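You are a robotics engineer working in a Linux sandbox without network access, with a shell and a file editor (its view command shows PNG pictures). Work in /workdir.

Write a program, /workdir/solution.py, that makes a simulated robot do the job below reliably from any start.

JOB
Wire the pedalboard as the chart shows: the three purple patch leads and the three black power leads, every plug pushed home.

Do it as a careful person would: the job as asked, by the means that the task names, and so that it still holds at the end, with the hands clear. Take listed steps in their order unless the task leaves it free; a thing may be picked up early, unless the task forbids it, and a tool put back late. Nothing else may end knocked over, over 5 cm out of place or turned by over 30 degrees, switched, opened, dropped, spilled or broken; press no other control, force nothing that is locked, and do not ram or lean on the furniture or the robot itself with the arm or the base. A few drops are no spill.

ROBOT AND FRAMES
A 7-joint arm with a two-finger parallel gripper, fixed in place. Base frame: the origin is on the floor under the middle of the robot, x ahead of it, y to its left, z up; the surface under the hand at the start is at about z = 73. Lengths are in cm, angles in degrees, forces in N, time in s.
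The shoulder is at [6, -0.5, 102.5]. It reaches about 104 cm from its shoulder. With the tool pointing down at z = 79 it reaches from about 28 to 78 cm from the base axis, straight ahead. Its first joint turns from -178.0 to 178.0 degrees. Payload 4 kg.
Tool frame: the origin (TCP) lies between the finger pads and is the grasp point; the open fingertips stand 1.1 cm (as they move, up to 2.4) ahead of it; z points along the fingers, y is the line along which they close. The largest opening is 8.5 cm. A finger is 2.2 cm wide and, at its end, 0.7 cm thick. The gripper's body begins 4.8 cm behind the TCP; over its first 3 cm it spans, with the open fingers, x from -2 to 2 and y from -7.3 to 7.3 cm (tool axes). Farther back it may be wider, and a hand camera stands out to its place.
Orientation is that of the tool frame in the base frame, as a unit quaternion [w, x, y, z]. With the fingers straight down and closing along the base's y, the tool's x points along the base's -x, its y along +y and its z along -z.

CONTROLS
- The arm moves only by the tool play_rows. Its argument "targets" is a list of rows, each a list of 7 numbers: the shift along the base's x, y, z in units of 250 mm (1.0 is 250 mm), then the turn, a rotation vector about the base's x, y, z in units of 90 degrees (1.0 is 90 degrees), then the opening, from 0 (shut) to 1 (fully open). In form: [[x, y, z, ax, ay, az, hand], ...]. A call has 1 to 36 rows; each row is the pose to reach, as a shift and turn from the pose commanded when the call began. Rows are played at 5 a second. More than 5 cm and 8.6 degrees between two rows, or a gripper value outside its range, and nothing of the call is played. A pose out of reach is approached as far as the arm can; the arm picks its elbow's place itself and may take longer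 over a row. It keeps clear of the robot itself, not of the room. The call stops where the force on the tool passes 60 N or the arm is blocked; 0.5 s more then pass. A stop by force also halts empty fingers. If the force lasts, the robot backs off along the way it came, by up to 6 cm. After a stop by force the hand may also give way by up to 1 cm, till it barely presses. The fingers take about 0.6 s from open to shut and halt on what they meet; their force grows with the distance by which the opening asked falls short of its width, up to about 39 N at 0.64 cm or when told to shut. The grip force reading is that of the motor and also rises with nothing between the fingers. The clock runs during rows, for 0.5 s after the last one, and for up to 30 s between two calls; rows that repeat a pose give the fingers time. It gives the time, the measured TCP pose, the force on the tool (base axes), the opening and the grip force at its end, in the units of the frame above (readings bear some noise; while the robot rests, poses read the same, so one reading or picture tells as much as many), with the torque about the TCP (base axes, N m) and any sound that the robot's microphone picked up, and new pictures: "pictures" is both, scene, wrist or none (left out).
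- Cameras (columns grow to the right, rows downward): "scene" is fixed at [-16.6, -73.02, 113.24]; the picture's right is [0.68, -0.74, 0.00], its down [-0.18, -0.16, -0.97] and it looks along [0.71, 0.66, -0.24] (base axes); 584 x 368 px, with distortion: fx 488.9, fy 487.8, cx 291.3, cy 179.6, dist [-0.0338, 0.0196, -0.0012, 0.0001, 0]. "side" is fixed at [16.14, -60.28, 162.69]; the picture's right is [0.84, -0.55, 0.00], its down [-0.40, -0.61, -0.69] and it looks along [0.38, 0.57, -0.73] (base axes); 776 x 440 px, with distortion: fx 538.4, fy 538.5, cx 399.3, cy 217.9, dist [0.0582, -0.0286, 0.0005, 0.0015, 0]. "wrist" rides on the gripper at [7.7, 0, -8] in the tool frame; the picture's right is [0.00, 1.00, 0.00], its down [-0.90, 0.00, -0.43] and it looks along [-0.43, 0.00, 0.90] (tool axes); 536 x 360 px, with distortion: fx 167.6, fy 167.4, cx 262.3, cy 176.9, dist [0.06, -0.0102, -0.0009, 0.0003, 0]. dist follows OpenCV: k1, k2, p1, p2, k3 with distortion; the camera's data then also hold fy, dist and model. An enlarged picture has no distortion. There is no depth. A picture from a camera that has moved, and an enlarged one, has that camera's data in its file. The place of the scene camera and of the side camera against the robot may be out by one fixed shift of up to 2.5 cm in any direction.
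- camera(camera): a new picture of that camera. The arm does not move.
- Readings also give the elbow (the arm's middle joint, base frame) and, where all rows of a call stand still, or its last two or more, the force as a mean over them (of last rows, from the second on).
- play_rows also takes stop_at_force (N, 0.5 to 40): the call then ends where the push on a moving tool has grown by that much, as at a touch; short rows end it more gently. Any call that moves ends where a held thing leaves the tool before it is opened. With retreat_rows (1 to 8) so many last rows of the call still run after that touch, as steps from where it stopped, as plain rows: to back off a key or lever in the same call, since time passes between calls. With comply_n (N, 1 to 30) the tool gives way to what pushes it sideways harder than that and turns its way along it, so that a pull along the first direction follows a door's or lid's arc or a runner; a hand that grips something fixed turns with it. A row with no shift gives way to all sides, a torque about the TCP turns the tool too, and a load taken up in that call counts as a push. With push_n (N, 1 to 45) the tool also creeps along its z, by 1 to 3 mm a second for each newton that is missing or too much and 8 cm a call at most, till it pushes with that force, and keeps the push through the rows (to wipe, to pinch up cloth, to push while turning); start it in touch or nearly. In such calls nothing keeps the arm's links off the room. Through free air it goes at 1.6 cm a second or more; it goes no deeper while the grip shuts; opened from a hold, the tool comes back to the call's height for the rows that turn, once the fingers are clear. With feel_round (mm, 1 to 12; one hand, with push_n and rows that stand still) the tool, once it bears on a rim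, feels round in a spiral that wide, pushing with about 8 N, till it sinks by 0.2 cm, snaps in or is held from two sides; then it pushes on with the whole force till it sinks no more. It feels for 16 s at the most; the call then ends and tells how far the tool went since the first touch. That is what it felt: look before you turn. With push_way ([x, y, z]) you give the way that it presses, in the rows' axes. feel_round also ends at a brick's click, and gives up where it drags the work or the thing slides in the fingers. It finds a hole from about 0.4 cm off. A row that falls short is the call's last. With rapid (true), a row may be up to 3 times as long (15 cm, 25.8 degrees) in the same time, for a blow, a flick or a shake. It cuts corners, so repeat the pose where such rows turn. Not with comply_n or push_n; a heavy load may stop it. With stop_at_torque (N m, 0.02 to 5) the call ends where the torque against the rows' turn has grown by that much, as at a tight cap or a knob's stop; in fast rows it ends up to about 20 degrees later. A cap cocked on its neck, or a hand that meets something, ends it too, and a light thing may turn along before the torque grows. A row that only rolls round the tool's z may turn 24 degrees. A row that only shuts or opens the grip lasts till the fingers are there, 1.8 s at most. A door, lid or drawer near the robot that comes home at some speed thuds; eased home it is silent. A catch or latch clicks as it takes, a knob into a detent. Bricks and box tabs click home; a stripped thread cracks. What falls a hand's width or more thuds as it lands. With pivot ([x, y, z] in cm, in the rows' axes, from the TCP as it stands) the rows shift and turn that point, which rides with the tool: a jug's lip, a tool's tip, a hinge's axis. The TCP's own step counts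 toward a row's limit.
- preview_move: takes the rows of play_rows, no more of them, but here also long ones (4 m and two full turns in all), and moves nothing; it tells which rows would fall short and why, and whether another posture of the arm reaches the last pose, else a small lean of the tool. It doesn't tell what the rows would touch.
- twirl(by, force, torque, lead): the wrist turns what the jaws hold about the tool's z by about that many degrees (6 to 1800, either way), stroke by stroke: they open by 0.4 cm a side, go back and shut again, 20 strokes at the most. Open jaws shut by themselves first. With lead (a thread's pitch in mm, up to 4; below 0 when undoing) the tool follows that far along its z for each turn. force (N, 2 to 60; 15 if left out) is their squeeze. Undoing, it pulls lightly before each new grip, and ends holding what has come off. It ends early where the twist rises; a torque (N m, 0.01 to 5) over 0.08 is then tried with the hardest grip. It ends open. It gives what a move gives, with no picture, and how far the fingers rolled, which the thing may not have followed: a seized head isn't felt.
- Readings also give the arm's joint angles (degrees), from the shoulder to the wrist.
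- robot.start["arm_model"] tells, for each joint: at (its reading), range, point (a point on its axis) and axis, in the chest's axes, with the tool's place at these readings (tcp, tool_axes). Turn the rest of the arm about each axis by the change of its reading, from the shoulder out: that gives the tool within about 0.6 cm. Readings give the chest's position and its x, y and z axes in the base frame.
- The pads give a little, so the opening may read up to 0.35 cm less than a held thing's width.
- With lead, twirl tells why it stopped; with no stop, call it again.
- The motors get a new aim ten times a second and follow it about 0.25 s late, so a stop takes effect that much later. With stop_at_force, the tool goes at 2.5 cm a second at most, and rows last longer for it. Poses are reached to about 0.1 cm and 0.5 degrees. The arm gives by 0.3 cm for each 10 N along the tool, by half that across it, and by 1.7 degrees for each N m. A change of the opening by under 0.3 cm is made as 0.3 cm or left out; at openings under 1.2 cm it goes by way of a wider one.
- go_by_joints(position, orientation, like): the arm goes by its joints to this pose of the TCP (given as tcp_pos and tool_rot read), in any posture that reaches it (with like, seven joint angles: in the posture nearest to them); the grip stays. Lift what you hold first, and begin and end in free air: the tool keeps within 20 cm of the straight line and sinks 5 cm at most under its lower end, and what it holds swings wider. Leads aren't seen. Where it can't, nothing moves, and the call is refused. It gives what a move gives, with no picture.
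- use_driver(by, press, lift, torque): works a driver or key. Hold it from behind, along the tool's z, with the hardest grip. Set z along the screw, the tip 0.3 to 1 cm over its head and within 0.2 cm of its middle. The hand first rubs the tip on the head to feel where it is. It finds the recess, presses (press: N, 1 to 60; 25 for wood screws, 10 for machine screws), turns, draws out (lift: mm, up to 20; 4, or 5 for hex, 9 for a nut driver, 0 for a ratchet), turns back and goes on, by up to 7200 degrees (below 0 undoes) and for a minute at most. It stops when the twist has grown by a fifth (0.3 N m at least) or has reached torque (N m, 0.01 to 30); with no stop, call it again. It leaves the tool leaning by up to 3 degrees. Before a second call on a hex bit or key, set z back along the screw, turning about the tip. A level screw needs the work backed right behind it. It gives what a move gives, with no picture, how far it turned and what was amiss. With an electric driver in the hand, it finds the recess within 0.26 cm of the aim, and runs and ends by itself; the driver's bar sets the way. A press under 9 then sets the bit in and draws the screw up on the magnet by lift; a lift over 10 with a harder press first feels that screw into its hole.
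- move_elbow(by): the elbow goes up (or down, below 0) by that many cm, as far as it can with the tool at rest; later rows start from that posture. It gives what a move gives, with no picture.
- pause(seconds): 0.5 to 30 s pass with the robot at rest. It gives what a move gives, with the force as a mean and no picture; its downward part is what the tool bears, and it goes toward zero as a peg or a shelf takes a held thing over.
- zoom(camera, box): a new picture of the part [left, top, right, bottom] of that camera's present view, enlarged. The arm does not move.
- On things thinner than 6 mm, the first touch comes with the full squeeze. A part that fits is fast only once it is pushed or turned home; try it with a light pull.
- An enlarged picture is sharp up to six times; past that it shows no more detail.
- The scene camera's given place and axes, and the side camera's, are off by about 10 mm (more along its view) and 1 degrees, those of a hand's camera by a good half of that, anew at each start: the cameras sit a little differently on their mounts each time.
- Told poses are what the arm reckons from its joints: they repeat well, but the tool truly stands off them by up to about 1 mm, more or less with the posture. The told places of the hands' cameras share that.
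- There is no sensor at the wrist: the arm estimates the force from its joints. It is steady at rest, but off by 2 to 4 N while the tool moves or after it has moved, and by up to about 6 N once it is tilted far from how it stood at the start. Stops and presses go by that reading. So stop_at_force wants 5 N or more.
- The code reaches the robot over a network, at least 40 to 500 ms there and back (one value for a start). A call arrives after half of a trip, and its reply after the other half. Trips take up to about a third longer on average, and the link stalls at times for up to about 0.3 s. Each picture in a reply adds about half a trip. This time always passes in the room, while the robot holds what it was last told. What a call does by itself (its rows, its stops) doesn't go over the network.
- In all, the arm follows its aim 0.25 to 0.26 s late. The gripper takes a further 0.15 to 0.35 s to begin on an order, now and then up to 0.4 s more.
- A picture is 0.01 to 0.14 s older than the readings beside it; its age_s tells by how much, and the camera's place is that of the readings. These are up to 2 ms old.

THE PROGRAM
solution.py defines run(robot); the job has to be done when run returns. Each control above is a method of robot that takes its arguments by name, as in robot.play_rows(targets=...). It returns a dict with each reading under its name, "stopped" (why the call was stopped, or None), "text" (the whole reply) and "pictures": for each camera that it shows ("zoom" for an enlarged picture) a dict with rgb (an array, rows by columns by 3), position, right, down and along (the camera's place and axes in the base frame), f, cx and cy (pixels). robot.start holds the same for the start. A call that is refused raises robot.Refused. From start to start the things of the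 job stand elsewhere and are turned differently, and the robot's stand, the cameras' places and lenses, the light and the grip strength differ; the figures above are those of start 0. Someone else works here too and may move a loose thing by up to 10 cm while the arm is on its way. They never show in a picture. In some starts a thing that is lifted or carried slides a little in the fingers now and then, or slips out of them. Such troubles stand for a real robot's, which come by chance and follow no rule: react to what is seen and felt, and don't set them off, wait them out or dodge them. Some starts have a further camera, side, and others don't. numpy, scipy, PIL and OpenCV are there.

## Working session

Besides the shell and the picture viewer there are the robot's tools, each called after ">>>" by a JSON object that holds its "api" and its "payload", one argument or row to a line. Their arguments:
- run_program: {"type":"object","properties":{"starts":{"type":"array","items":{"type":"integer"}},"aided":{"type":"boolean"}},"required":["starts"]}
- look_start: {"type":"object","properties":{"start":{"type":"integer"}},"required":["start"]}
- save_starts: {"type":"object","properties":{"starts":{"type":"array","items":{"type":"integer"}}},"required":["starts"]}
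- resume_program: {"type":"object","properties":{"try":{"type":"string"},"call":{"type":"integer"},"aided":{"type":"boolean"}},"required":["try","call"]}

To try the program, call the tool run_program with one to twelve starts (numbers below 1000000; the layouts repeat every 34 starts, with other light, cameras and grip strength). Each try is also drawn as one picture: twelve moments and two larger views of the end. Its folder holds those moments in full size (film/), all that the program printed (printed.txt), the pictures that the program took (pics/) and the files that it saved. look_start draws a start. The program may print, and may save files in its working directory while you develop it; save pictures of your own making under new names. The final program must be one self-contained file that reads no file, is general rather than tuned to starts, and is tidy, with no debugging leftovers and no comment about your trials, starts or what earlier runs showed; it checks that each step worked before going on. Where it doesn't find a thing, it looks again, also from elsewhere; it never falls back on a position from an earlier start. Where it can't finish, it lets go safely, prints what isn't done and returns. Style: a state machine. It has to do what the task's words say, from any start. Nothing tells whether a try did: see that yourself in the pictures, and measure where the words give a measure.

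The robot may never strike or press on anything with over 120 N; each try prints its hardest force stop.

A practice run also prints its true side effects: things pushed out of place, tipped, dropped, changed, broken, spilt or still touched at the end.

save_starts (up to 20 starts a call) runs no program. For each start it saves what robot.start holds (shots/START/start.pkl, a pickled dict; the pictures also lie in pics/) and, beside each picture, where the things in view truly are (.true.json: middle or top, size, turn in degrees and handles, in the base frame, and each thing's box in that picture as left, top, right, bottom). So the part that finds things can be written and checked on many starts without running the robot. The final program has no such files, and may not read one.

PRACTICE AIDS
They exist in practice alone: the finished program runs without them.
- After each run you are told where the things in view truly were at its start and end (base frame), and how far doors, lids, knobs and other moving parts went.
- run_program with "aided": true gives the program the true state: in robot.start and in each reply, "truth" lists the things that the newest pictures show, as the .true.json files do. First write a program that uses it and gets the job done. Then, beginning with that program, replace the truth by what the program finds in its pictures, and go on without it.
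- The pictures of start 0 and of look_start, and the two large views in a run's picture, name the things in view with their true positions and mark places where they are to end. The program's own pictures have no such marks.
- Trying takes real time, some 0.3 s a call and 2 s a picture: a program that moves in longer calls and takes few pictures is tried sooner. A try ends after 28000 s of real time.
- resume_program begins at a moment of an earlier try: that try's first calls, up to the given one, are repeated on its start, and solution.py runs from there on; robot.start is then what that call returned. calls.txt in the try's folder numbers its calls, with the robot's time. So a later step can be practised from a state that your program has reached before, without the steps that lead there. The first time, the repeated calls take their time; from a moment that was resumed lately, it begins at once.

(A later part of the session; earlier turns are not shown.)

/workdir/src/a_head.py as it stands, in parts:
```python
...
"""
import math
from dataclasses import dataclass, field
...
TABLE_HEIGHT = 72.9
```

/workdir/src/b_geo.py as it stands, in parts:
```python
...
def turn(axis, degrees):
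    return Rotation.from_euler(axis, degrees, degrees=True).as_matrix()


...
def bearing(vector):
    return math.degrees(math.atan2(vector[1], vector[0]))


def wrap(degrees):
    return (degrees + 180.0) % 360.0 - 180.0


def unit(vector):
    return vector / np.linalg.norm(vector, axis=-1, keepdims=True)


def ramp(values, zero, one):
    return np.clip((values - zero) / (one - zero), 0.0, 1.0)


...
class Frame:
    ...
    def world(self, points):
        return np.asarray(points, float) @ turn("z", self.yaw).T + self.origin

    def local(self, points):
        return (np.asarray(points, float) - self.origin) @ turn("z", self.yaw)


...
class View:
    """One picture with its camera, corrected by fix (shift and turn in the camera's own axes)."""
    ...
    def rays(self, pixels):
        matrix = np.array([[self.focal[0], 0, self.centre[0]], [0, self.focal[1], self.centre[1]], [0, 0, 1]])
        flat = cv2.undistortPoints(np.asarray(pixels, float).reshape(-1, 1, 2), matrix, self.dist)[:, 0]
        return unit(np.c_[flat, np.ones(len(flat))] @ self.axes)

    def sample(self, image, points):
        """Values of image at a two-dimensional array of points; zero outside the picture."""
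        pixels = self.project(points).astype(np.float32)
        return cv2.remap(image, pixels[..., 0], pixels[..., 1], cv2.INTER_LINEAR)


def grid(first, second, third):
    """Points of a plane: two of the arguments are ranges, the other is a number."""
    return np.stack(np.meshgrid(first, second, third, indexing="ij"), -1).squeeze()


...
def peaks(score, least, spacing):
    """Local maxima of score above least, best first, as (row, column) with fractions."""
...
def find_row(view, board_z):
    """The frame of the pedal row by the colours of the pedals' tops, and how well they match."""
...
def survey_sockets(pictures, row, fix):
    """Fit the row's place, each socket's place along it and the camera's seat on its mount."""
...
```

```bash
cd /workdir && cat src/d_arm.py src/z_dev.py tmp/survey.py dev/kin.py
```

```text
# ---------------------------------------------------------------- the arm

FULL_OPENING = 8.5
FINGERTIP = 2.4
CAMERA_SEAT = np.array([7.7, 0.0, -8.0])


def pose_of(position, yaw, lean=0.0, roll=0.0):
    """A pose of the tool as (x, y, z, yaw, lean, roll); yaw counts on past a half turn."""
    return np.array([*position, yaw, lean, roll], float)


class Arm:
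    """Moves the tool through poses and keeps track of the pose last commanded."""

    def __init__(self, robot):
        self.robot = robot
        self.opening = FULL_OPENING
        self.aim = np.zeros(6)
        self.sounds = ""
        self.note(robot.start)
        self.aim = self.measured()
        model = robot.start["arm_model"]
        joints = np.array(model["point"])
        self.shoulder = np.array(robot.start["chest position"]) + [*joints[0, :2], joints[1, 2]]
        self.hand_length = float(np.linalg.norm(np.array(model["tcp"]) - joints[5]))
        self.span = float(np.linalg.norm(joints[3] - joints[1]) + np.linalg.norm(joints[5] - joints[3]))

    def note(self, reply):
        self.reply = reply
        self.position = np.array(reply["tcp_pos"], float)
        self.rotation = Rotation.from_quat(np.roll(reply["tool_rot"], -1)).as_matrix()
        self.force = np.array(reply.get("mean force", reply["force"]), float)
        self.width = reply["grip_width"]
        self.sounds += f" {reply.get('heard') or ''}"

    def measured(self):
        yaw, pitch, roll = Rotation.from_matrix(self.rotation @ np.diag([-1.0, 1.0, -1.0])).as_euler("ZYX", degrees=True)
        return pose_of(self.position, self.aim[3] + wrap(yaw - self.aim[3]), -pitch, roll)

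    def reaches(self, pose):
        wrist = pose[:3] - tool_pose(*pose[3:])[:, 2] * self.hand_length - self.shoulder
        return 0.34 * self.span < np.linalg.norm(wrist) < 0.98 * self.span and -175 < pose[3] - bearing(wrist) < 140

    def play(self, poses, **options):
        """Play one row for each pose; True if the arm got through all of them."""
        for first in range(0, len(poses), 36):
            part, start = poses[first:first + 36], tool_pose(*self.aim[3:])
            turns = Rotation.from_matrix([tool_pose(*p[3:]) @ start.T for p in part]).as_rotvec(degrees=True)
            rows = [[*map(float, (p[:3] - self.aim[:3]) / 25), *map(float, t / 90), self.opening / FULL_OPENING]
                    for p, t in zip(part, turns)]
            self.note(self.robot.play_rows(targets=rows, **options))
            self.aim = part[-1].copy()
            if self.reply["stopped"] or "out of reach" in self.reply["text"]:
                self.aim = self.measured()
                return False
        return True

    def move(self, *stops, step=3.5, hold=1, **options):
        """Go through the stops in straight lines, step cm a row, and rest for hold rows."""
        poses, last = [], self.aim
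        for stop in stops:
            change = stop - last
            count = max(1, math.ceil(max(np.linalg.norm(change[:3]) / step, np.abs(change[3:]).sum() / 4.8)))
            poses += [last + change * (k + 1) / count for k in range(count)]
            last = stop
        return self.play(poses + [last] * hold, **options)

    def shifted(self, shift):
        return self.aim + np.r_[shift, 0.0, 0.0, 0.0]

    def set_opening(self, opening):
        self.opening = opening
        self.play([self.aim] * 3)

    def take_posture(self, pose):
        """Go to pose with the wrist turned over, where its last joint has room both ways."""
        side = bearing(pose[:3] - self.shoulder)
        like = [side + 15, 15, 20, 85, 165, -80, pose[3] - side]
        quaternion = np.roll(Rotation.from_matrix(tool_pose(*pose[3:])).as_quat(), 1)
        try:
            self.note(self.robot.go_by_joints(position=[float(x) for x in pose[:3]], like=[float(x) for x in like],
                                              orientation=[float(x) for x in quaternion]))
        except self.robot.Refused:
            return False
        self.aim = pose.copy()
        if self.reply["stopped"] or np.linalg.norm(self.position - pose[:3]) > 0.3:
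            self.aim = self.measured()
        return self.reply["joint angles"][5] < 0

    def picture(self, box=None):
        if box is None:
            return self.robot.camera(camera="wrist")["pictures"]["wrist"]
        return self.robot.zoom(camera="wrist", box=[int(round(x)) for x in box])["pictures"]["zoom"]




# DEV recorder
import pickle as _pk
class _Rec:
    def __init__(s,r): s._r=r; s.start=r.start; s.Refused=r.Refused; s.log=[('start',{},r.start)]
    def __getattr__(s,n):
        def call(**k):
            try: rep=getattr(s._r,n)(**k)
            except s.Refused as e:
                s.log.append((n,k,str(e))); print('REFUSED',n,e); raise
            s.log.append((n,k,rep)); return rep
        return call
_run=run
def run(robot):
    r=_Rec(robot)
    try: _run(r)
    finally: _pk.dump(r.log,open('log.pkl','wb'))
def run(robot):
    a=Arm(robot)
    a.move(pose_of([*a.aim[:2],116],a.aim[3]))
    ok=a.take_posture(pose_of([45,16,116],20)); print(ok,a.reply['time_s'],a.reply['joint angles'])
    row,sc=find_row(View(a.picture()),74.1); print(row,sc)
    P=lambda u,v,h,yaw=0,lean=0: pose_of(row.world([u,v,h]),row.yaw+yaw,lean)
    a.move(P(4,-4,30))
    row,sc=find_row(View(a.picture()),74.1); print(row,sc)
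    a.opening=0
    a.move(P(-6,-3,12),P(-6,-3,3.6))
    a.move(P(-6,-3,1.2),step=.3,hold=0,stop_at_force=7); print('touch',a.position,a.force,a.reply['stopped'],a.aim)
    a.play([a.aim]*3); print('touch',a.position,a.force)
    a.move(a.shifted([0,0,5])); print(a.position-a.aim[:3])
    a.opening=8.5
    pics=[]
    for p in [(-6,-19,9),(-4,-9,9,40),(-10,-3,14),(-4,3,9,-40),(-6,13,9)]:
        a.move(P(*p)); pics.append(a.picture([112,130,412,330]))
    r=survey_sockets(pics,row,np.zeros(6)); np.set_printoptions(precision=2,suppress=True,linewidth=200)
    print(r[0],r[1],np.array(list(r[2].values()))-list(SOCKETS.values()),r[3:]); row=r[1]
    for p in [(-2,20,24),(4,28,30,0,25),(4,-34,30,0,25),(-2,-25,24),(2,-4,30,0,35)]:
        ok=a.move(P(*p)); a.picture([97,0,427,220]); print(ok,a.reply['joint angles'])
    a.move(P(-8,-10,14,90))
    for p in [(-8,-8,8,90),(-14,-8,8,90)]:
        ok=a.move(P(*p)); a.picture([162,60,362,200]); print(ok,a.reply['joint angles'])
    for p in [(-8,4,8,-90),(-14,4,8,-90)]:
        ok=a.move(P(*p)); a.picture([162,60,362,200]); print(ok,a.reply['joint angles'])
import pickle, numpy as np, sys
from scipy.spatial.transform import Rotation as Rot
from scipy.optimize import least_squares
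sys.path.insert(0,'/workdir/dev')
from base import *
class Kin:
    def __init__(s,start):
        m=start['arm_model']; s.at=np.array(m['at']); s.pt=np.array(m['point']); s.ax=np.array(m['axis']); s.ax/=np.linalg.norm(s.ax,axis=1)[:,None]
        s.tcp=np.array(m['tcp']); s.R0=np.array(m['tool_axes']).T; s.c=np.array(start['chest position']); s.rng=np.array(m['range'])
    def fk(s,q,pts=False):
        R=np.eye(3); t=np.zeros(3); P=[]
        for i in range(7):
            P.append(R@s.pt[i]+t+s.c)
            Ri=Rot.from_rotvec(s.ax[i]*np.radians(q[i]-s.at[i])).as_matrix()
            t=R@(s.pt[i]-Ri@s.pt[i])+t; R=R@Ri
        return (R@s.tcp+t+s.c,R@s.R0,np.array(P)) if pts else (R@s.tcp+t+s.c,R@s.R0)
    def ik(s,p,R,q0,fix):
        def f(q):
            a,b=s.fk(q); return np.r_[a-p,Rot.from_matrix(b@R.T).as_rotvec()*30,(q[fix[0]]-fix[1])*.2]
        r=least_squares(f,q0); return r.x,r.cost
if __name__=='__main__':
    np.set_printoptions(precision=1,suppress=True,linewidth=150)
    st=pickle.load(open('shots/0/start.pkl','rb')); K=Kin(st)
    S=pickle.load(open('runs/004_start0/shots.pkl','rb'))
    for n,p,r in S[::3]: print(K.fk(r['joint angles'])[0],r['tcp_pos'])
    for r in (28,32,40,48,60,75,85):
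        for j3 in (0,10,20,40):
            q,c=K.ik(np.array([r,0,77.]),tool(0),[0,40,0,110,0,30,180],(2,j3))
            print(r,j3,q,round(c,3),K.fk(q,True)[2][3])
```

```bash
cd /workdir && cat tmp/show.py; python3 -c "
import pickle
L=pickle.load(open('runs/011_start1/log.pkl','rb'))
for i,(n,k,r) in enumerate(L):
    if n=='play_rows': print(i,len(k['targets']),r['tcp_pos'],r['joint angles'],r['stopped'], r['text'][:0])
for i in (21,23,25):
    print(i,L[i][0],L[i][2]['text'])
"; ls shots/0 shots/0/pics; cat shots/0/pics/000_wrist.true.json | head -c 2500
```

```text
import sys,pickle,cv2,numpy as np
# usage: show.py run idx... 
run=sys.argv[1]; S=pickle.load(open(run+'/shots.pkl','rb'))
idx=[int(a) for a in sys.argv[2:]] or range(len(S))
ims=[]
for i in idx:
    im=S[i][1]['rgb'][:,:,::-1]
    c=np.zeros((520,776,3),np.uint8); k=min(776/im.shape[1],520/im.shape[0]); im=cv2.resize(im,None,fx=k,fy=k,interpolation=cv2.INTER_CUBIC)[:520,:776]
    c[:im.shape[0],:im.shape[1]]=im; cv2.putText(c,f'{i} {S[i][0]}',(5,25),0,0.8,(0,0,255),2); ims.append(c)
if len(ims)%2: ims.append(ims[0]*0)
cv2.imwrite('tmp/show.png',np.vstack([np.hstack(ims[r:r+2]) for r in range(0,len(ims),2)]))
1 5 [49.63, 16.61, 115.97] [-1.9, 27.0, -43.7, 57.1, 18.6, 101.9, 145.5] None 
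4 9 [40.92, 37.48, 104.12] [63.7, 29.9, 29.8, 70.2, 165.4, -83.6, 8.8] None 
6 10 [32.92, 31.71, 77.71] [64.2, 38.8, 21.1, 112.5, 155.4, -33.2, 17.8] None 
7 8 [32.91, 31.78, 76.59] [63.7, 40.2, 20.3, 112.7, 154.5, -31.5, 18.6] stopped in row 6: the force on the tool changed by as much as was asked; the commanded pose now lies on the row's line, as far along as the tool got 
8 3 [32.91, 31.79, 76.59] [63.7, 40.2, 20.3, 112.7, 154.5, -31.5, 18.6] None 
9 3 [32.92, 31.76, 81.59] [66.7, 34.3, 24.5, 111.1, 158.1, -39.1, 15.6] None 
10 6 [44.1, 20.25, 83.07] [45.1, 34.1, 25.1, 107.3, 159.6, -43.2, 35.4] None 
12 10 [38.54, 28.83, 83.1] [58.3, 34.2, 24.3, 106.8, 160.5, -43.1, 61.1] None 
14 10 [30.06, 28.94, 88.14] [79.4, 24.7, 39.4, 115.0, 158.7, -47.3, 16.2] None 
16 10 [30.16, 37.44, 83.05] [86.1, 40.0, 44.5, 104.9, 144.3, -50.3, -20.2] None 
18 10 [21.75, 43.2, 83.1] [92.4, 38.6, 34.3, 101.9, 152.3, -48.4, -1.0] None 
20 6 [19.95, 51.14, 98.14] [95.8, 36.0, 38.4, 74.1, 158.2, -77.3, -14.0] None 
22 7 [18.96, 58.86, 102.68] [112.5, 37.5, 54.6, 73.2, 156.3, -65.5, -18.7] None 
24 19 [19.07, 58.72, 102.71] [112.6, 37.2, 54.6, 73.6, 156.4, -65.2, -18.6] None 
26 16 [19.07, 58.72, 102.68] [112.6, 37.2, 54.6, 73.5, 156.4, -65.2, -18.6] None 
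28 10 [19.07, 58.72, 102.69] [112.6, 37.2, 54.6, 73.5, 156.4, -65.2, -18.6] None 
30 24 [19.07, 58.72, 102.69] [112.6, 37.2, 54.6, 73.5, 156.4, -65.2, -18.6] None 
31 24 [19.07, 58.72, 102.69] [112.6, 37.2, 54.6, 73.5, 156.4, -65.2, -18.6] None 
33 24 [19.07, 58.72, 102.69] [112.6, 37.2, 54.6, 73.5, 156.4, -65.2, -18.6] None 
35 24 [19.29, 58.28, 102.3] [112.4, 37.4, 54.9, 73.9, 156.2, -65.7, -19.5] None 
37 24 [19.31, 57.96, 102.12] [112.9, 37.4, 55.3, 74.6, 156.3, -65.4, -20.4] None 
21 zoom 1.69 times; it has an f, cx and cy of its own
23 zoom 1.69 times; it has an f, cx and cy of its own
25 zoom 1.69 times; it has an f, cx and cy of its own
shots/0:
pics
start.pkl

shots/0/pics:
000_scene.json
000_scene.png
000_scene.true.json
000_side.json
000_side.png
000_side.true.json
000_wrist.json
000_wrist.png
000_wrist.true.json
{"time_s": 0.0, "things": [{"name": "purple patch lead", "centre": [74.1, 40.4, 73.3], "corners": [[72.7, 33.4, 73.6], [78.0, 44.5, 73.2], [75.1, 45.9, 73.2], [69.0, 35.4, 73.6]], "top_z": 73.7, "box": [311, 216, 328, 233]}, {"name": "purple jack plug", "centre": [70.8, 29.9, 73.6], "size": [1.4, 1.4, 6.4], "yaw": 151.0, "tilt": 90, "foot_top_z": [72.7, 74.6], "box": [291, 215, 311, 226]}, {"name": "purple jack plug", "centre": [67.1, 31.9, 73.6], "size": [1.4, 1.4, 6.4], "yaw": 151.0, "tilt": 90, "foot_top_z": [72.7, 74.6], "box": [298, 206, 319, 217]}, {"name": "purple patch lead", "centre": [44.2, 37.0, 74.5], "corners": [[38.9, 35.3, 74.4], [51.0, 34.8, 74.8], [51.1, 39.0, 74.8], [38.7, 38.5, 74.4]], "top_z": 74.9, "box": [326, 110, 355, 163]}, {"name": "purple jack plug", "centre": [55.1, 38.9, 74.8], "size": [1.4, 1.4, 6.4], "yaw": -91.0, "tilt": 90, "foot_top_z": [73.9, 75.8], "box": [336, 163, 345, 188]}, {"name": "purple jack plug", "centre":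 [55.0, 34.7, 74.8], "size": [1.4, 1.4, 6.4], "yaw": -91.0, "tilt": 90, "foot_top_z": [73.9, 75.8], "box": [321, 163, 329, 188]}, {"name": "purple patch lead", "centre": [33.8, 22.8, 74.5], "corners": [[31.6, 16.0, 74.8], [35.8, 15.9, 74.8], [35.4, 28.3, 74.4], [32.1, 28.2, 74.4]], "top_z": 74.9, "box": [255, 76, 314, 103]}, {"name": "purple jack plug", "centre": [35.7, 12.0, 74.8], "size": [1.4, 1.4, 6.4], "yaw": 179.0, "tilt": 90, "foot_top_z": [73.9, 75.8], "box": [222, 96, 255, 104]}, {"name": "purple jack plug", "centre": [31.5, 12.0, 74.8], "size": [1.4, 1.4, 6.4], "yaw": 179.0, "tilt": 90, "foot_top_z": [73.9, 75.8], "box": [221, 73, 256, 82]}, {"name": "black power lead", "centre": [33.0, -15.3, 74.5], "corners": [[34.4, -22.5, 74.4], [35.3, -6.8, 74.8], [31.1, -6.8, 74.8], [31.2, -21.9, 74.4]], "top_z": 74.8, "box": [63, 64, 147, 98]}, {"name": "black power plug", "centre": [31.1, -4.1, 74.8], "size": [1.2, 1.2, 3.8], "yaw": -1.0, "tilt": 90, "foot_top_z": [74.0, 75.5], "box": [141, 69, 167, 77]}, {"name": "black power plug", "centre": [35.3, -4.2, 74.8], "size": [1.2, 1.2, 3.8], "yaw": -1.0, "tilt": 90, "foot_top_z": [74.0, 75.5], "box": [147, 92, 171, 100]}, {"name": "black power lead", "centre": [68.6, -38.9, 73.3], "corners": [[67.1, -46.0, 73.2], [74.1, -32.0, 73.6], [70.3, -30.2, 73.6], [64.4, -44.2, 73.2]], "top_z": 73.6, "box": [41, 204, 105, 232]}, {"name": "black power plug", "centre": [71.4, -27.8, 73.6], "size": [1.2, 1.2, 3.8], "yaw": -25.0, "tilt": 90, "foot_top_z": [72.8, 74.3], "box": 
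```

View /workdir/start0/pics/000_side.png

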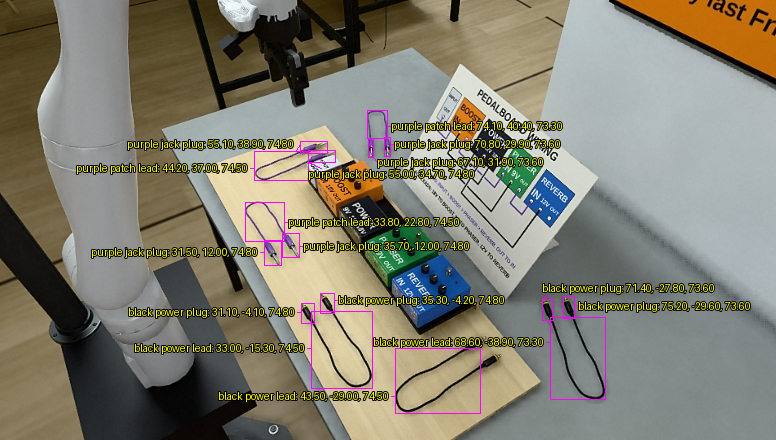

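```bash
cd /workdir && python3 -c "
import pickle
L=pickle.load(open('runs/011_start1/log.pkl','rb'))
for i in (22,24,26):
    print(i,L[i][0],L[i][2]['text'])
print(L[0][2].keys()); print(L[0][2]['arm_model'])
"
```

```text
22 play_rows time_s: 51.4
tcp_pos: [18.96, 58.86, 102.68]
tool_rot: [0.156, -0.368, 0.915, 0.062]
force: [-0.2, 0.1, -0.9]
wrist_torque: [0.11, -0.04, -0.1]
grip_width: 8.53
grasp_force: 0.0
joint angles: [112.5, 37.5, 54.6, 73.2, 156.3, -65.5, -18.7]
elbow: [-3.18, 24.3, 135.59]
out of reach, approached as far as the arm can: row 5 (row 5: the arm would meet the robot's body; short by 0.7 cm and 2.0 degrees)
joints allow a turn about the tool's z of: [0.0, 0.0]
chest position: [0.01, -0.01, 102.47]
chest axes: [[1.0, 0.0, 0.0], [0.0, 1.0, 0.0], [0.0, 0.0, 1.0]]
24 play_rows time_s: 52.6
tcp_pos: [19.07, 58.72, 102.71]
tool_rot: [0.157, -0.368, 0.915, 0.062]
force: [-0.2, 0.0, -0.2]
wrist_torque: [0.01, -0.06, -0.09]
grip_width: 8.53
grasp_force: 0.1
joint angles: [112.6, 37.2, 54.6, 73.6, 156.4, -65.2, -18.6]
elbow: [-3.21, 24.22, 135.7]
out of reach, approached as far as the arm can: row 1 (row 1: the arm would meet the robot's body; short by 3.2 cm and 0.0 degrees)
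joints allow a turn about the tool's z of: [0.0, 0.0]
chest position: [0.01, -0.01, 102.47]
chest axes: [[1.0, 0.0, 0.0], [0.0, 1.0, 0.0], [0.0, 0.0, 1.0]]
26 play_rows time_s: 53.8
tcp_pos: [19.07, 58.72, 102.68]
tool_rot: [0.157, -0.368, 0.915, 0.062]
force: [-0.1, 0.2, 0.0]
wrist_torque: [-0.02, -0.05, -0.1]
grip_width: 8.53
grasp_force: 0.1
joint angles: [112.6, 37.2, 54.6, 73.5, 156.4, -65.2, -18.6]
elbow: [-3.21, 24.22, 135.7]
out of reach, approached as far as the arm can: row 1 (row 1: the arm would meet the robot's body; short by 3.4 cm and 1.0 degrees)
joints allow a turn about the tool's z of: [0.0, 0.0]
chest position: [0.01, -0.01, 102.47]
chest axes: [[1.0, 0.0, 0.0], [0.0, 1.0, 0.0], [0.0, 0.0, 1.0]]
dict_keys(['stopped', 'text', 'time_s', 'tcp_pos', 'tool_rot', 'force', 'wrist_torque', 'grip_width', 'grasp_force', 'joint angles', 'elbow', 'chest position', 'chest axes', 'pictures', 'arm_model'])
{'at': [-5.91, 28.69, -43.15, 80.62, 19.56, 78.3, 142.31], 'range': [[-175.0, 175.0], [-126.0, 126.0], [-175.0, 175.0], [2.0, 145.0], [-175.0, 175.0], [-117.0, 117.0], [-175.0, 175.0]], 'point': [[6.0, 0.0, -12.84], [5.94, -0.53, 0.0], [15.92, -2.21, 18.46], [25.64, -2.75, 37.12], [41.47, 10.22, 33.11], [49.67, 16.57, 30.96], [49.66, 16.59, 14.21]], 'axis': [[0.0, 0.0, 1.0], [0.103, 0.9947, 0.0], [-0.4775, 0.0495, -0.8772], [-0.5217, 0.7874, 0.3283], [-0.7754, -0.5981, 0.2026], [-0.6107, 0.7918, 0.0005], [0.0001, -0.0005, 1.0]], 'slides': [False, False, False, False, False, False, False], 'tcp': [49.65, 16.6, 0.01], 'tool_axes': [[-1.0, 0.0008, 0.0001], [0.0008, 1.0, 0.0005], [-0.0001, 0.0005, -1.0]]}
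```

```bash
cd /workdir && cat > tmp/show.py <<'E'
import sys,pickle,cv2,numpy as np
# usage: show.py cols width run:idx,idx ... (idx counts pictures in log.pkl)
def pics(run):
    L=pickle.load(open(run+'/log.pkl','rb')); out=[]
    for i,(n,k,r) in enumerate(L):
        if n in('zoom','camera'): out.append((i,list(r['pictures'].values())[0],r))
    return out
def montage(ims,cols,w,path='tmp/show.png'):
    h=int(w*max(im.shape[0]/im.shape[1] for _,im in ims)); out=[]
    for lab,im in ims:
        c=np.zeros((h,w,3),np.uint8); k=w/im.shape[1]; im=cv2.resize(im[:,:,::-1],(w,int(im.shape[0]*k)),interpolation=cv2.INTER_AREA if k<1 else cv2.INTER_CUBIC)[:h]
        c[:im.shape[0]]=im; cv2.putText(c,lab,(4,16),0,0.55,(0,0,255),2); out.append(c)
    while len(out)%cols: out.append(out[0]*0)
    cv2.imwrite(path,np.vstack([np.hstack(out[r:r+cols]) for r in range(0,len(out),cols)]))
if __name__=='__main__':
    cols,w=int(sys.argv[1]),int(sys.argv[2]); ims=[]
    for a in sys.argv[3:]:
        run,idx=a.split(':'); P=pics('runs/'+run)
        for j in idx.split(','): ims.append((f'{run[-7:]} p{j} c{P[int(j)][0]}',P[int(j)][1]['rgb']))
    montage(ims,cols,w)
E
python3 tmp/show.py 3 520 011_start21:7,8,9,10,11,13 011_start29:8,9,15; python3 -c "
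import sys; sys.path.insert(0,'tmp')
from show import *
for i,p,r in pics('runs/011_start21'): print(i,p['rgb'].shape,round(p['f']),end=' | ')"
```

```text
3 (360, 536, 3) 168 | 5 (360, 536, 3) 168 | 11 (357, 536, 3) 308 | 13 (357, 536, 3) 308 | 15 (357, 536, 3) 308 | 17 (357, 536, 3) 308 | 19 (357, 536, 3) 308 | 21 (357, 536, 3) 284 | 23 (357, 536, 3) 284 | 25 (357, 536, 3) 284 | 27 (357, 536, 3) 284 | 29 (357, 536, 3) 284 | 32 (357, 536, 3) 437 | 34 (357, 536, 3) 437 | 37 (357, 536, 3) 437 | 39 (357, 536, 3) 437 | 
```

View /workdir/tmp/show.png

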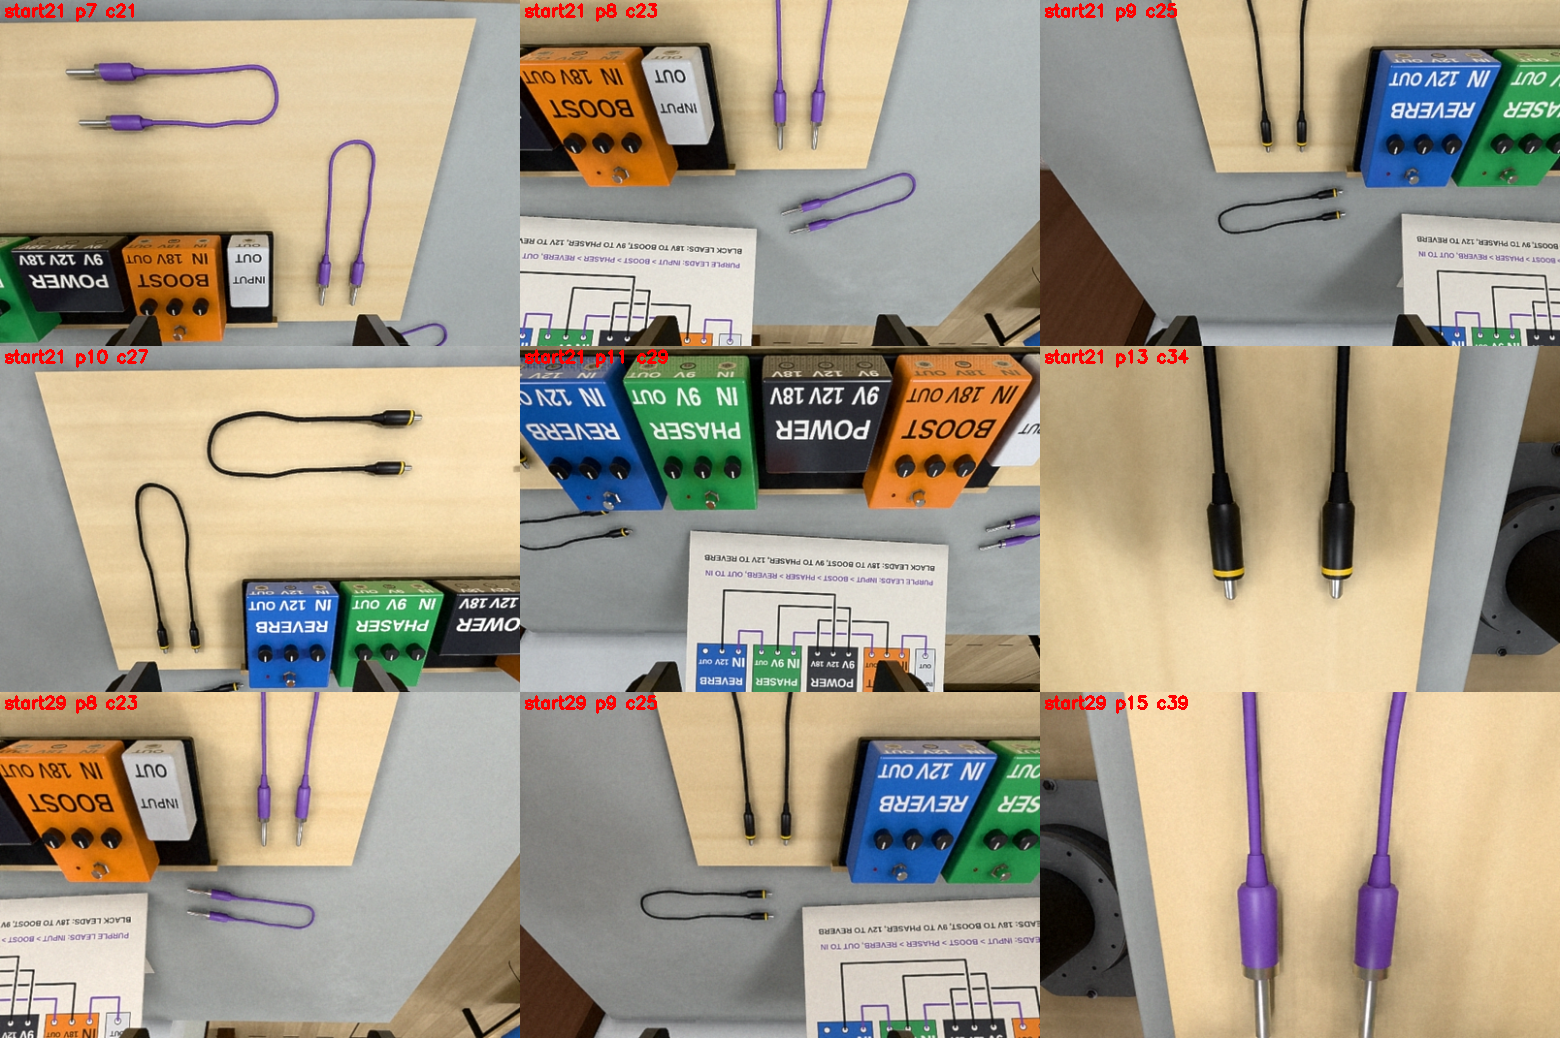

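```bash
cd /workdir && cat > dev/truth.py <<'E'
import json,glob,numpy as np
def things(n):
    seen={}
    for f in sorted(glob.glob(f'/workdir/shots/{n%34}/pics/*.true.json')):
        for t in json.load(open(f))['things']:
            seen[(t['name'],tuple(t.get('centre',t.get('top',()))))]=t
    return list(seen.values())
def plugs(n):
    return [t for t in things(n) if 'plug' in t['name']]
E
python3 - <<'E'
import sys,pickle,numpy as np
sys.path.insert(0,'dev')
exec(open('src/a_head.py').read()+open('src/b_geo.py').read())
from truth import *
print(set(t['name'] for t in things(0)))
print([t for t in things(0) if 'plug' not in t['name'] and 'lead' not in t['name']])
for n in range(34):
    st=pickle.load(open(f'shots/{n}/start.pkl','rb'))
    P=plugs(n); out=[]
    for col in('purple','black'):
        b=[p for p in P if col in p['name'] and p['centre'][2]<74]
        out.append(' '.join('%3.0f'%np.hypot(p['centre'][0]-6,p['centre'][1]) for p in b)+(' rel%4.0f'%wrap(b[0]['yaw']+90-bearing([b[0]['centre'][0]-6,b[0]['centre'][1]])) if b else ''))
    b=[p for p in P if p['centre'][2]<74]
    v=View(st['pictures']['scene']); c=v.sample(v.rgb,np.array([[np.array(p['centre'])+[0,-3,-.7] for p in b]]))[0]
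    print(n,len(P),out,'board max %.0f'%max(np.hypot(p['centre'][0]-6,p['centre'][1]) for p in P if p['centre'][2]>74),np.median(c,0))
E
```

```text
{'purple jack plug', 'purple patch lead', 'black power plug', 'black power lead'}
[]
0 10 [' 71  69 rel-144', ' 71  75 rel  88'] board max 63 [104.5  96.   92. ]
1 10 [' 80 rel -95', ' 69  73 rel 120'] board max 68 [107.  96. 104.]
2 10 [' 71  66 rel -89', ' 73  76 rel 142'] board max 54 [131.  132.  129.5]
3 10 [' 81  77 rel -90', ' 66  70 rel 111'] board max 69 [175.  174.5 174.5]
4 10 [' 81  78 rel-119', ' 77  81 rel  89'] board max 68 [244.5 175.5 156. ]
5 10 [' 71  67 rel-112', ' 73  77 rel 117'] board max 53 [163.5 163.  164. ]
6 10 [' 65  61 rel-101', ' 75  79 rel 100'] board max 53 [115.5 131.5 151. ]
7 10 [' 76  72 rel-119', ' 66  70 rel 116'] board max 61 [161.  157.5 156.5]
8 10 [' 74  70 rel-122', ' 74  78 rel 107'] board max 63 [113.5 113.  106. ]
9 10 [' 78  74 rel-105', ' 71  75 rel  81'] board max 68 [116.5 120.   72. ]
10 10 [' 68  64 rel-112', ' 66  69 rel 118'] board max 58 [161.5 162.5 166.5]
11 10 [' 73  69 rel-124', ' 63  67 rel  97'] board max 60 [115.  158.  148.5]
12 10 [' 66  63 rel-121', ' 70  74 rel 107'] board max 55 [140.  146.  135.5]
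13 10 [' 74  71 rel-132', ' 67  70 rel 140'] board max 61 [61.  59.  59.5]
14 10 [' 85  81 rel-103', ' 82  86 rel 114'] board max 69 [159.  164.  162.5]
15 10 [' 78  74 rel -87', ' 68  72 rel  95'] board max 66 [ 99.5 118.5 111. ]
16 10 [' 82  78 rel-123', ' 71  75 rel 112'] board max 63 [132. 138. 140.]
17 10 [' 73  69 rel-119', ' 67  71 rel  81'] board max 61 [140.  131.5 124. ]
18 10 [' 70  67 rel-121', ' 69  73 rel 113'] board max 59 [147.  132.5 147.5]
19 10 [' 74  70 rel-104', ' 66  69 rel 135'] board max 61 [201. 151. 122.]
20 10 [' 69  66 rel-131', ' 74  76 rel 141'] board max 54 [143.5 143.  142.5]
21 10 [' 86  82 rel -89', ' 82  86 rel 127'] board max 70 [179.5 122.5  64. ]
22 10 [' 80  76 rel -90', ' 78  82 rel 110'] board max 64 [160.5 167.  166.5]
23 10 [' 82  78 rel-104', ' 74  78 rel 124'] board max 70 [215.5 179.  152.5]
24 10 [' 73  68 rel -94', ' 68  72 rel  99'] board max 58 [175.  159.5 123.5]
25 10 [' 85  81 rel -89', ' 79  82 rel 147'] board max 69 [151.5 149.  143.5]
26 10 [' 65  61 rel-105', ' 69  73 rel 106'] board max 50 [120.5 122.  117.5]
27 10 [' 79  75 rel-116', ' 73  76 rel 117'] board max 68 [172. 162. 152.]
28 10 [' 73  69 rel-123', ' 65  69 rel 123'] board max 56 [146.  116.5  86. ]
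29 10 [' 84  80 rel-123', ' 78  82 rel 111'] board max 76 [152.  156.5 153. ]
30 10 [' 73  69 rel-107', ' 66  71 rel  89'] board max 60 [171. 165. 148.]
31 10 [' 82  78 rel-102', ' 72  74 rel 147'] board max 68 [180.5 180.5 179.5]
32 10 [' 71  69 rel-144', ' 69  73 rel 128'] board max 56 [158.5 165.5 165. ]
33 10 [' 78  74 rel-114', ' 60  63 rel 143'] board max 70 [90.5 90.  87.5]
```

```bash
cd /workdir && python3 - <<'E'
import pickle,sys
sys.path.insert(0,'tmp')
from show import montage
for r in('006','009'):
    S=pickle.load(open(f'runs/{r}_start0/shots.pkl','rb'))
    print(r,[(i,s[0],round(s[1]['f'])) for i,s in enumerate(S)])
E
```

```text
006 [(0, 'held', 668), (1, 'held', 668), (2, 'pre', 668), (3, 'side', 1374), (4, 'in', 668), (5, 'side', 1374), (6, 'held', 668), (7, 'held', 668), (8, 'pre', 668), (9, 'side', 1372), (10, 'in', 668), (11, 'side', 1372)]
009 [(0, 'held', 469), (1, 'pre', 469), (2, 'pre', 469), (3, 'end', 469), (4, 'held', 469), (5, 'pre', 469), (6, 'pre', 469), (7, 'end', 469)]
```

```bash
cd /workdir && python3 - <<'E'
import pickle,sys
sys.path.insert(0,'tmp')
from show import montage
S=pickle.load(open(f'runs/006_start0/shots.pkl','rb')); T=pickle.load(open(f'runs/009_start0/shots.pkl','rb'))
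montage([(S[i][0],S[i][1]['rgb']) for i in (0,2,4,6,8,10)]+[(T[i][0],T[i][1]['rgb']) for i in (0,1,4,5)],5,310)
E
```

```text
(no output)
```

View /workdir/tmp/show.png

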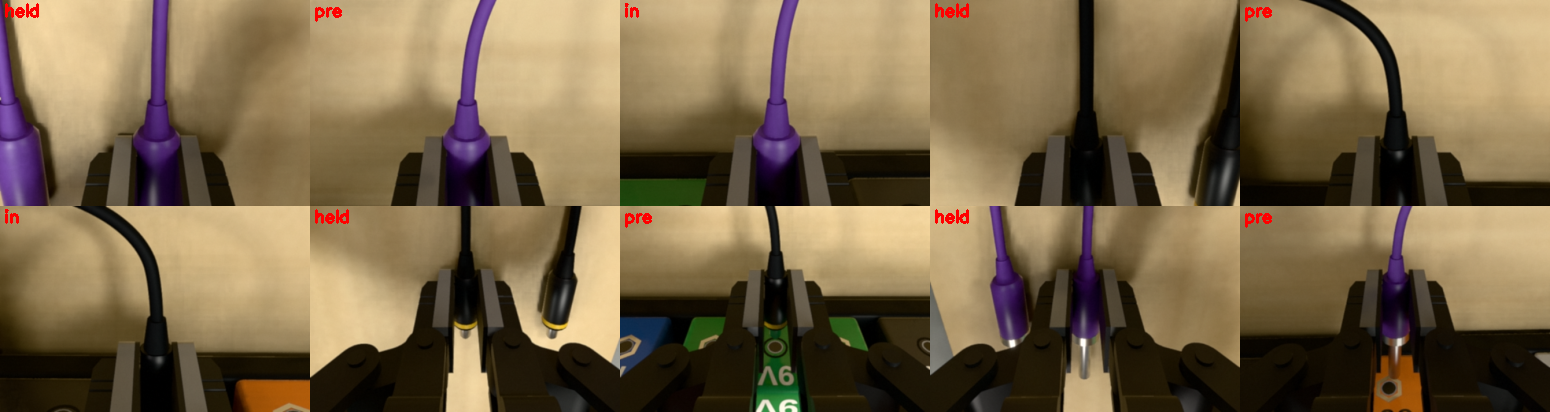

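```bash
cd /workdir && cat > src/c_plug.py <<'E'
# ---------------------------------------------------------------- finding plugs

@dataclass(frozen=True)
class Kind:
    """A kind of plug; places along it are measured from its tip."""
    colour: str
    outline: tuple
    shaft: float
    ring: float | None
    grip: float
    depth: float
    cable: float

    @property
    def radius(self):
        return self.outline[0][1]

    @property
    def length(self):
        return self.outline[3][0]


JACK = Kind("purple", ((3.55, 0.7), (6.1, 0.7), (6.4, 0.4), (7.5, 0.3), (7.51, 0.21)),
            shaft=0.31, ring=None, grip=4.9, depth=3.0, cable=28.0)
POWER = Kind("black", ((0.95, 0.6), (3.55, 0.6), (3.8, 0.34), (4.8, 0.25), (4.81, 0.175)),
             shaft=0.25, ring=1.26, grip=2.7, depth=0.95, cable=34.0)


@dataclass
class Plug:
    """A plug as seen: the point of its axis where it is gripped, and where its tip points."""
    kind: Kind
    point: np.ndarray
    yaw: float
    pitch: float = 0.0
    score: float = 0.0

    @property
    def axis(self):
        return turn("z", self.yaw) @ turn("y", -self.pitch)[:, 0]

    def at(self, place):
        return self.point + self.axis * (self.kind.grip - place)


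def plug_colours(view, distance):
    """How purple, black, yellow and grey each pixel is, smoothed to suit things at that distance."""
    rgb = cv2.GaussianBlur(view.rgb.astype(np.float32), (0, 0), 0.7)
    red, green, blue = cv2.split(rgb)
    value = rgb.max(2)
    level = np.percentile(value[::4, ::4], 75)
    total = rgb.sum(2) + 0.15 * level
    maps = {"purple": ramp((np.minimum(red, blue) - green) / total, 0.015, 0.1),
            "black": ramp(value / level, 0.58, 0.32),
            "yellow": ramp((green - blue) / total, 0.14, 0.24) * ramp(green / (red + 1), 0.55, 0.68),
            "grey": ramp((value - rgb.min(2)) / total, 0.1, 0.05)}
    blur = max(0.6, 0.06 * view.focal[0] / distance)
    return {name: cv2.GaussianBlur(image.astype(np.float32), (0, 0), blur) for name, image in maps.items()}


@functools.cache
def plug_model(kind, held):
    """For each colour, test points (place, sideways, toward the camera) and their weights."""
    places, radii = np.array(kind.outline).T
    edge = 0.12

    def over(stations, radius=None):
        points = []
        for place in stations:
            r = radius or np.interp(place, places, radii)
            points += [(place, t, math.sqrt(r * r - t * t)) for t in (edge - r, 0.0, r - edge)]
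        return points

    def beside(stations, radius=None):
        return [(place, side * ((radius or np.interp(place, places, radii)) + edge), 0.0)
                for place in stations for side in (-1, 1)]

    front = places[0] + edge if kind.ring is None else kind.ring + 0.3
    body = np.linspace(front, places[1] - edge, 6)
    rear = np.linspace(places[2] + edge, places[3] - edge, 4)
    behind = [places[3] + edge, places[3] + 0.4]
    groups = [(kind.colour, 0.55, over(body)), (kind.colour, 0.2, over(rear)), (kind.colour, -0.25, beside(rear)),
              (kind.colour, -0.1, beside(behind)),
              (kind.colour, -0.1, [(places[2] + edge, side * (radii[0] - edge), 0.0) for side in (-1, 1)])]
    if not held:
        groups.append((kind.colour, -0.55, beside(body)))
    if kind.ring is None:
        shaft = np.linspace(0.4, 2.6, 5)
        groups += [(kind.colour, 0.25, over([front])), (kind.colour, -0.35, over([places[0] - edge], radii[0]))]
        if not held:
            groups += [("grey", 0.15, over(shaft, kind.shaft)), ("grey", -0.15, beside(shaft, kind.shaft))]
    else:
        groups += [("yellow", 0.35, over([kind.ring])), ("yellow", -0.25, over([kind.ring - 0.3, kind.ring + 0.3]))]
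    model = {}
    for colour, weight, points in groups:
        model.setdefault(colour, []).extend((*point, weight / len(points)) for point in points)
    return {colour: np.array(points) for colour, points in model.items()}


def plug_score(kind, sights, poses, held=False):
    """How well a plug at each pose (x, y, z, yaw, pitch) matches the sights: about 1 is perfect."""
    yaw, pitch = np.radians(poses[:, 3]), np.radians(poses[:, 4])
    axis = np.stack([np.cos(yaw) * np.cos(pitch), np.sin(yaw) * np.cos(pitch), np.sin(pitch)], -1)
    score = np.zeros(len(poses))
    for view, colours in sights:
        sideways = unit(np.cross(axis, view.position - poses[:, :3]))
        axes = np.stack([-axis, sideways, np.cross(sideways, axis)], 1)
        for colour, model in plug_model(kind, held).items():
            points = poses[:, None, :3] + (model[:, :3] - [kind.grip, 0, 0]) @ axes
            score += view.sample(colours[colour], points) @ model[:, 3]
    return score / len(sights)


def climb(score, start, steps, shrinks=6):
    """The best place near start, by ever smaller steps along the rows of steps."""
    pattern = np.array(list(itertools.product((0, -1, 1), repeat=len(steps)))) @ np.asarray(steps, float)
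    for _ in range(60):
        scores = score(start + pattern)
        best = int(np.argmax(scores))
        start = start + pattern[best]
        if best == 0:
            pattern, shrinks = pattern * 0.55, shrinks - 1
            if shrinks == 0:
                break
    return start, float(scores[best])


def fit_plug(plug, sights, free=False):
    """Refine a plug's pose: lying level at its height, or with height and pitch free as well."""
    steps = np.diag([0.15, 0.15, 0.2, 4.0, 4.0])[[0, 1, 2, 3, 4] if free else [0, 1, 3]]
    pose, score = climb(lambda poses: plug_score(plug.kind, sights, poses),
                        np.r_[plug.point, plug.yaw, plug.pitch], steps)
    return Plug(plug.kind, pose[:3], wrap(pose[3]), pose[4], score)


def find_plugs(kind, sight, middle, reach, floor):
    """Plugs within reach of middle, best first; floor gives the height of what bears them, NaN where none can lie."""
    view, colours = sight
    span = np.arange(-reach, reach, 0.15)
    plane = grid(middle[0] + span, middle[1] + span, 0.0)
    heights = floor(plane)
    plane[..., 2] = np.nan_to_num(heights, nan=TABLE_HEIGHT) + kind.radius
    image = view.sample(colours[kind.colour], plane)
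    near = cv2.GaussianBlur(image, (0, 0), 2.5)
    blobs = (near - 0.6 * cv2.GaussianBlur(image, (0, 0), 7.0)) * (near > 0.62) * np.isfinite(heights)
    shifts = grid([-0.5, 0.0, 0.5], [-0.5, 0.0, 0.5], np.arange(0.0, 360.0, 12.0)).reshape(-1, 3)
    found = []
    for i, j in peaks(blobs, 0.25, 7)[:40]:
        poses = np.r_[plane[round(i), round(j)], 0.0, 0.0] + shifts @ np.eye(5)[[0, 1, 3]]
        scores = plug_score(kind, [sight], poses)
        for pose in poses[np.argsort(-scores)[:4]] if scores.max() > 0.2 else []:
            found.append(fit_plug(Plug(kind, pose[:3], pose[3]), [sight]))
    plugs = []
    for plug in sorted(found, key=lambda plug: -plug.score):
        if plug.score > 0.3 and all(np.linalg.norm(plug.point - other.point) > 1.2 for other in plugs):
            plugs.append(plug)
    return plugs

E
sed -i 's/^import math$/import functools\nimport itertools\nimport math/' src/a_head.py
cat > dev/lib.py <<'E'
import sys,pickle,time,os
sys.path.insert(0,'/workdir/dev'); sys.path.insert(0,'/workdir/tmp')
import types
M=types.ModuleType('sol'); sys.modules['sol']=M
import glob
exec(compile(''.join(open(f).read() for f in sorted(glob.glob('/workdir/src/[a-y]_*.py'))),'sol','exec'),M.__dict__)
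globals().update({k:v for k,v in M.__dict__.items() if not k.startswith('__')})
from show import pics,montage
import truth
np.set_printoptions(precision=2,suppress=True,linewidth=200)
E
cat > tmp/t_plug.py <<'E'
import sys; sys.path.insert(0,'dev')
from lib import *
for n in (18,21,29):
    P=pics(f'runs/011_start{n}')
    row,sc=find_row(View(P[1][1]),74.1)
    fix,row,sides,e,cnt=survey_sockets([p[1] for p in P[2:7]],row,np.zeros(6))
    def floor(pts):
        u,v,_=np.moveaxis(row.local(pts),-1,0)
        z=np.where((u>-20)&(u<14)&(v>-44.6)&(v<40.5),74.1,72.9)
        return np.where((u>-.8)&(u<13.5)&(v>-27)&(v<22),np.nan,z)
    T=truth.plugs(n)
    for j in (7,8,9,10,12,13,14,15):
        v=View(P[j][1],fix); t0=time.time()
        ray=v.rays([[268,178]])[0]; d=(74.8-v.position[2])/ray[2]; mid=v.position+ray*d
        sight=(v,plug_colours(v,d)); out=[]
        for kind in(JACK,POWER):
            for p in find_plugs(kind,sight,mid,min(30,d),floor):
                c=p.at(3.2 if kind is JACK else 1.9)
                t=min(T,key=lambda t:np.linalg.norm(t['centre']-c)); e=turn('z',-p.yaw)@(c-t['centre'])
                out.append('%s %.2f '%(kind.colour[0],p.score)+('(%.2f %.2f %.2f y%.0f)'%(*e,wrap(p.yaw-t['yaw']-90)) if np.linalg.norm(e)<1.5 else 'X%s'%np.round(row.local(c)[:2])))
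        print(n,j,'%.1fs'%(time.time()-t0),' | '.join(out))
    for a,b,kind in((12,13,POWER),(14,15,JACK)):
        S=[(v,plug_colours(v,18)) for v in (View(P[a][1],fix),View(P[b][1],fix))]
        for p in find_plugs(kind,S[1],row.world([-13,-5,0]),15,floor)[:2]:
            q=fit_plug(p,S,True); print('   free',q.point-p.point,'%.1f %.1f %.2f'%(q.yaw-p.yaw,q.pitch,q.score))
E
python3 tmp/t_plug.py
```

```text
18 7 0.2s p 0.87 (0.04 -0.01 0.00 y-1) | p 0.79 (0.00 -0.03 0.00 y-0) | p 0.68 (-0.07 0.07 0.00 y2) | p 0.66 (-0.13 0.04 0.00 y1) | b 0.33 X[16. 42.] | b 0.30 X[17.  4.]
18 8 0.1s p 0.75 (-0.03 -0.02 0.00 y0) | p 0.72 (0.03 -0.00 0.00 y1) | p 0.38 (0.01 -0.02 0.00 y1) | p 0.35 (0.02 0.10 0.00 y3)
18 9 0.1s b 0.79 X[  9. -34.] | b 0.77 X[  8. -38.] | b 0.48 (-0.26 -0.03 -0.10 y-0) | b 0.44 (-0.31 0.01 -0.10 y-1) | b 0.39 X[ 14. -11.] | b 0.31 X[ 22. -22.]
18 10 0.2s b 0.77 (-0.15 -0.04 -0.10 y0) | b 0.77 (-0.09 -0.03 -0.10 y-1) | b 0.66 X[  8. -34.] | b 0.61 X[  8. -38.] | b 0.32 X[ 14. -14.] | b 0.31 X[17. -7.] | b 0.31 X[ 17. -40.] | b 0.30 X[17. -3.]
18 12 0.1s b 0.70 (-0.02 -0.00 -0.10 y-1) | b 0.53 (-0.07 -0.04 -0.10 y7)
18 13 0.1s b 0.85 (-0.02 0.04 -0.10 y-0) | b 0.74 (-0.08 0.01 -0.10 y0) | b 0.37 X[-23. -10.]
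18 14 0.1s p 0.97 (0.08 -0.02 0.00 y-1) | p 0.94 (0.04 -0.01 0.00 y0)
18 15 0.1s p 0.92 (0.10 0.01 0.00 y-0) | p 0.89 (0.06 0.03 0.00 y1) | b 0.30 X[-25.   6.]
   free [ 0.01  0.01 -0.02] -0.3 -1.1 0.80
   free [0.02 0.   0.07] 0.0 -0.1 0.67
   free [0.01 0.03 0.06] 0.0 0.4 0.98
   free [-0.01  0.01  0.02] 0.0 0.5 0.94
21 7 0.2s p 0.92 (-0.09 0.11 0.00 y-1) | p 0.85 (-0.04 0.04 0.00 y-1) | p 0.70 (0.17 -0.01 0.00 y0) | p 0.69 (0.21 -0.08 0.00 y0) | b 0.30 X[18. 36.]
21 8 0.2s p 0.80 (0.28 -0.06 0.00 y-0) | p 0.79 (0.23 -0.03 0.00 y-0) | p 0.45 (0.11 0.20 0.00 y1) | p 0.42 (0.23 0.23 0.00 y1)
21 9 0.1s b 0.76 X[  9. -38.] | b 0.75 X[  9. -33.] | b 0.53 (-0.42 -0.01 -0.10 y0) | b 0.47 (-0.36 -0.06 -0.10 y-0) | b 0.38 X[ 13. -12.] | b 0.33 X[ 14. -69.]
21 10 0.2s b 0.71 (-0.16 -0.23 -0.10 y-1) | b 0.67 (-0.17 -0.20 -0.10 y-1) | b 0.64 X[  9. -33.] | b 0.61 X[  9. -38.] | b 0.45 (-0.48 -0.15 -0.10 y-4) | b 0.38 X[ 13. -27.] | b 0.31 X[ 18. -41.] | b 0.31 X[18. -9.]
21 12 0.1s b 0.80 (-0.02 -0.04 -0.10 y-0) | b 0.58 (-0.06 -0.05 -0.10 y-2) | b 0.51 (-1.47 -0.06 -0.10 y0)
21 13 0.1s b 0.93 (-0.02 -0.02 -0.10 y-1) | b 0.83 (-0.05 -0.01 -0.10 y-1) | b 0.39 (0.35 0.02 -0.10 y179) | b 0.32 X[-23. -14.]
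21 14 0.1s p 0.99 (0.02 0.06 0.00 y-1) | p 0.94 (0.05 0.04 0.00 y-1)
21 15 0.1s p 0.93 (0.04 0.11 0.00 y-1) | p 0.89 (0.08 0.09 0.00 y-1) | b 0.45 X[-22.  12.]
   free [ 0.    0.02 -0.06] 0.0 0.5 0.88
   free [0.   0.01 0.  ] 0.0 -0.9 0.72
   free [-0.03  0.05  0.12] 0.0 0.9 0.98
   free [-0.05  0.01  0.09] -0.5 0.1 0.94
29 7 0.2s p 0.95 (-0.05 -0.05 0.00 y0) | p 0.88 (-0.01 -0.03 0.00 y0) | p 0.74 (-0.05 0.11 0.00 y1) | p 0.71 (-0.01 0.07 0.00 y1) | b 0.43 X[16. 37.] | b 0.40 X[17.  2.]
29 8 0.2s p 0.85 (-0.02 0.06 0.00 y0) | p 0.83 (-0.06 0.09 0.00 y1) | p 0.53 (-0.00 -0.13 0.00 y1) | p 0.47 (-0.09 -0.10 0.00 y1)
29 9 0.1s b 0.78 X[  8. -38.] | b 0.78 X[  8. -34.] | b 0.47 (-0.15 0.14 -0.10 y0) | b 0.40 (-0.22 0.18 -0.10 y1) | b 0.35 X[ 14. -12.] | b 0.33 X[15. -5.]
29 10 0.1s b 0.76 (0.02 0.02 -0.10 y0) | b 0.73 (-0.01 0.05 -0.10 y1) | b 0.63 X[  8. -33.] | b 0.58 X[  8. -38.] | b 0.43 X[16. -8.] | b 0.37 X[ 17. -43.] | b 0.35 X[ 12. -27.] | b 0.33 X[ 14. -14.]
29 12 0.1s b 0.80 (0.09 0.05 -0.10 y1) | b 0.51 (-0.86 0.02 -0.10 y2) | b 0.38 (1.23 0.03 -0.10 y178)
29 13 0.1s b 0.90 (0.09 0.05 -0.10 y0) | b 0.85 (0.05 0.06 -0.10 y-0) | b 0.50 X[-22. -16.]
29 14 0.1s p 0.95 (-0.04 -0.09 0.00 y-0) | p 0.92 (0.03 -0.05 0.00 y-0)
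29 15 0.1s p 0.91 (-0.04 -0.02 0.00 y1) | p 0.90 (0.02 0.00 0.00 y1)
   free [ 0.01 -0.    0.01] 0.0 1.0 0.90
   free [ 0.01 -0.01  0.06] -0.2 0.0 0.74
   free [0.01 0.05 0.11] -0.2 0.5 0.97
   free [-0.02  0.05  0.1 ] -0.2 0.5 0.95
```

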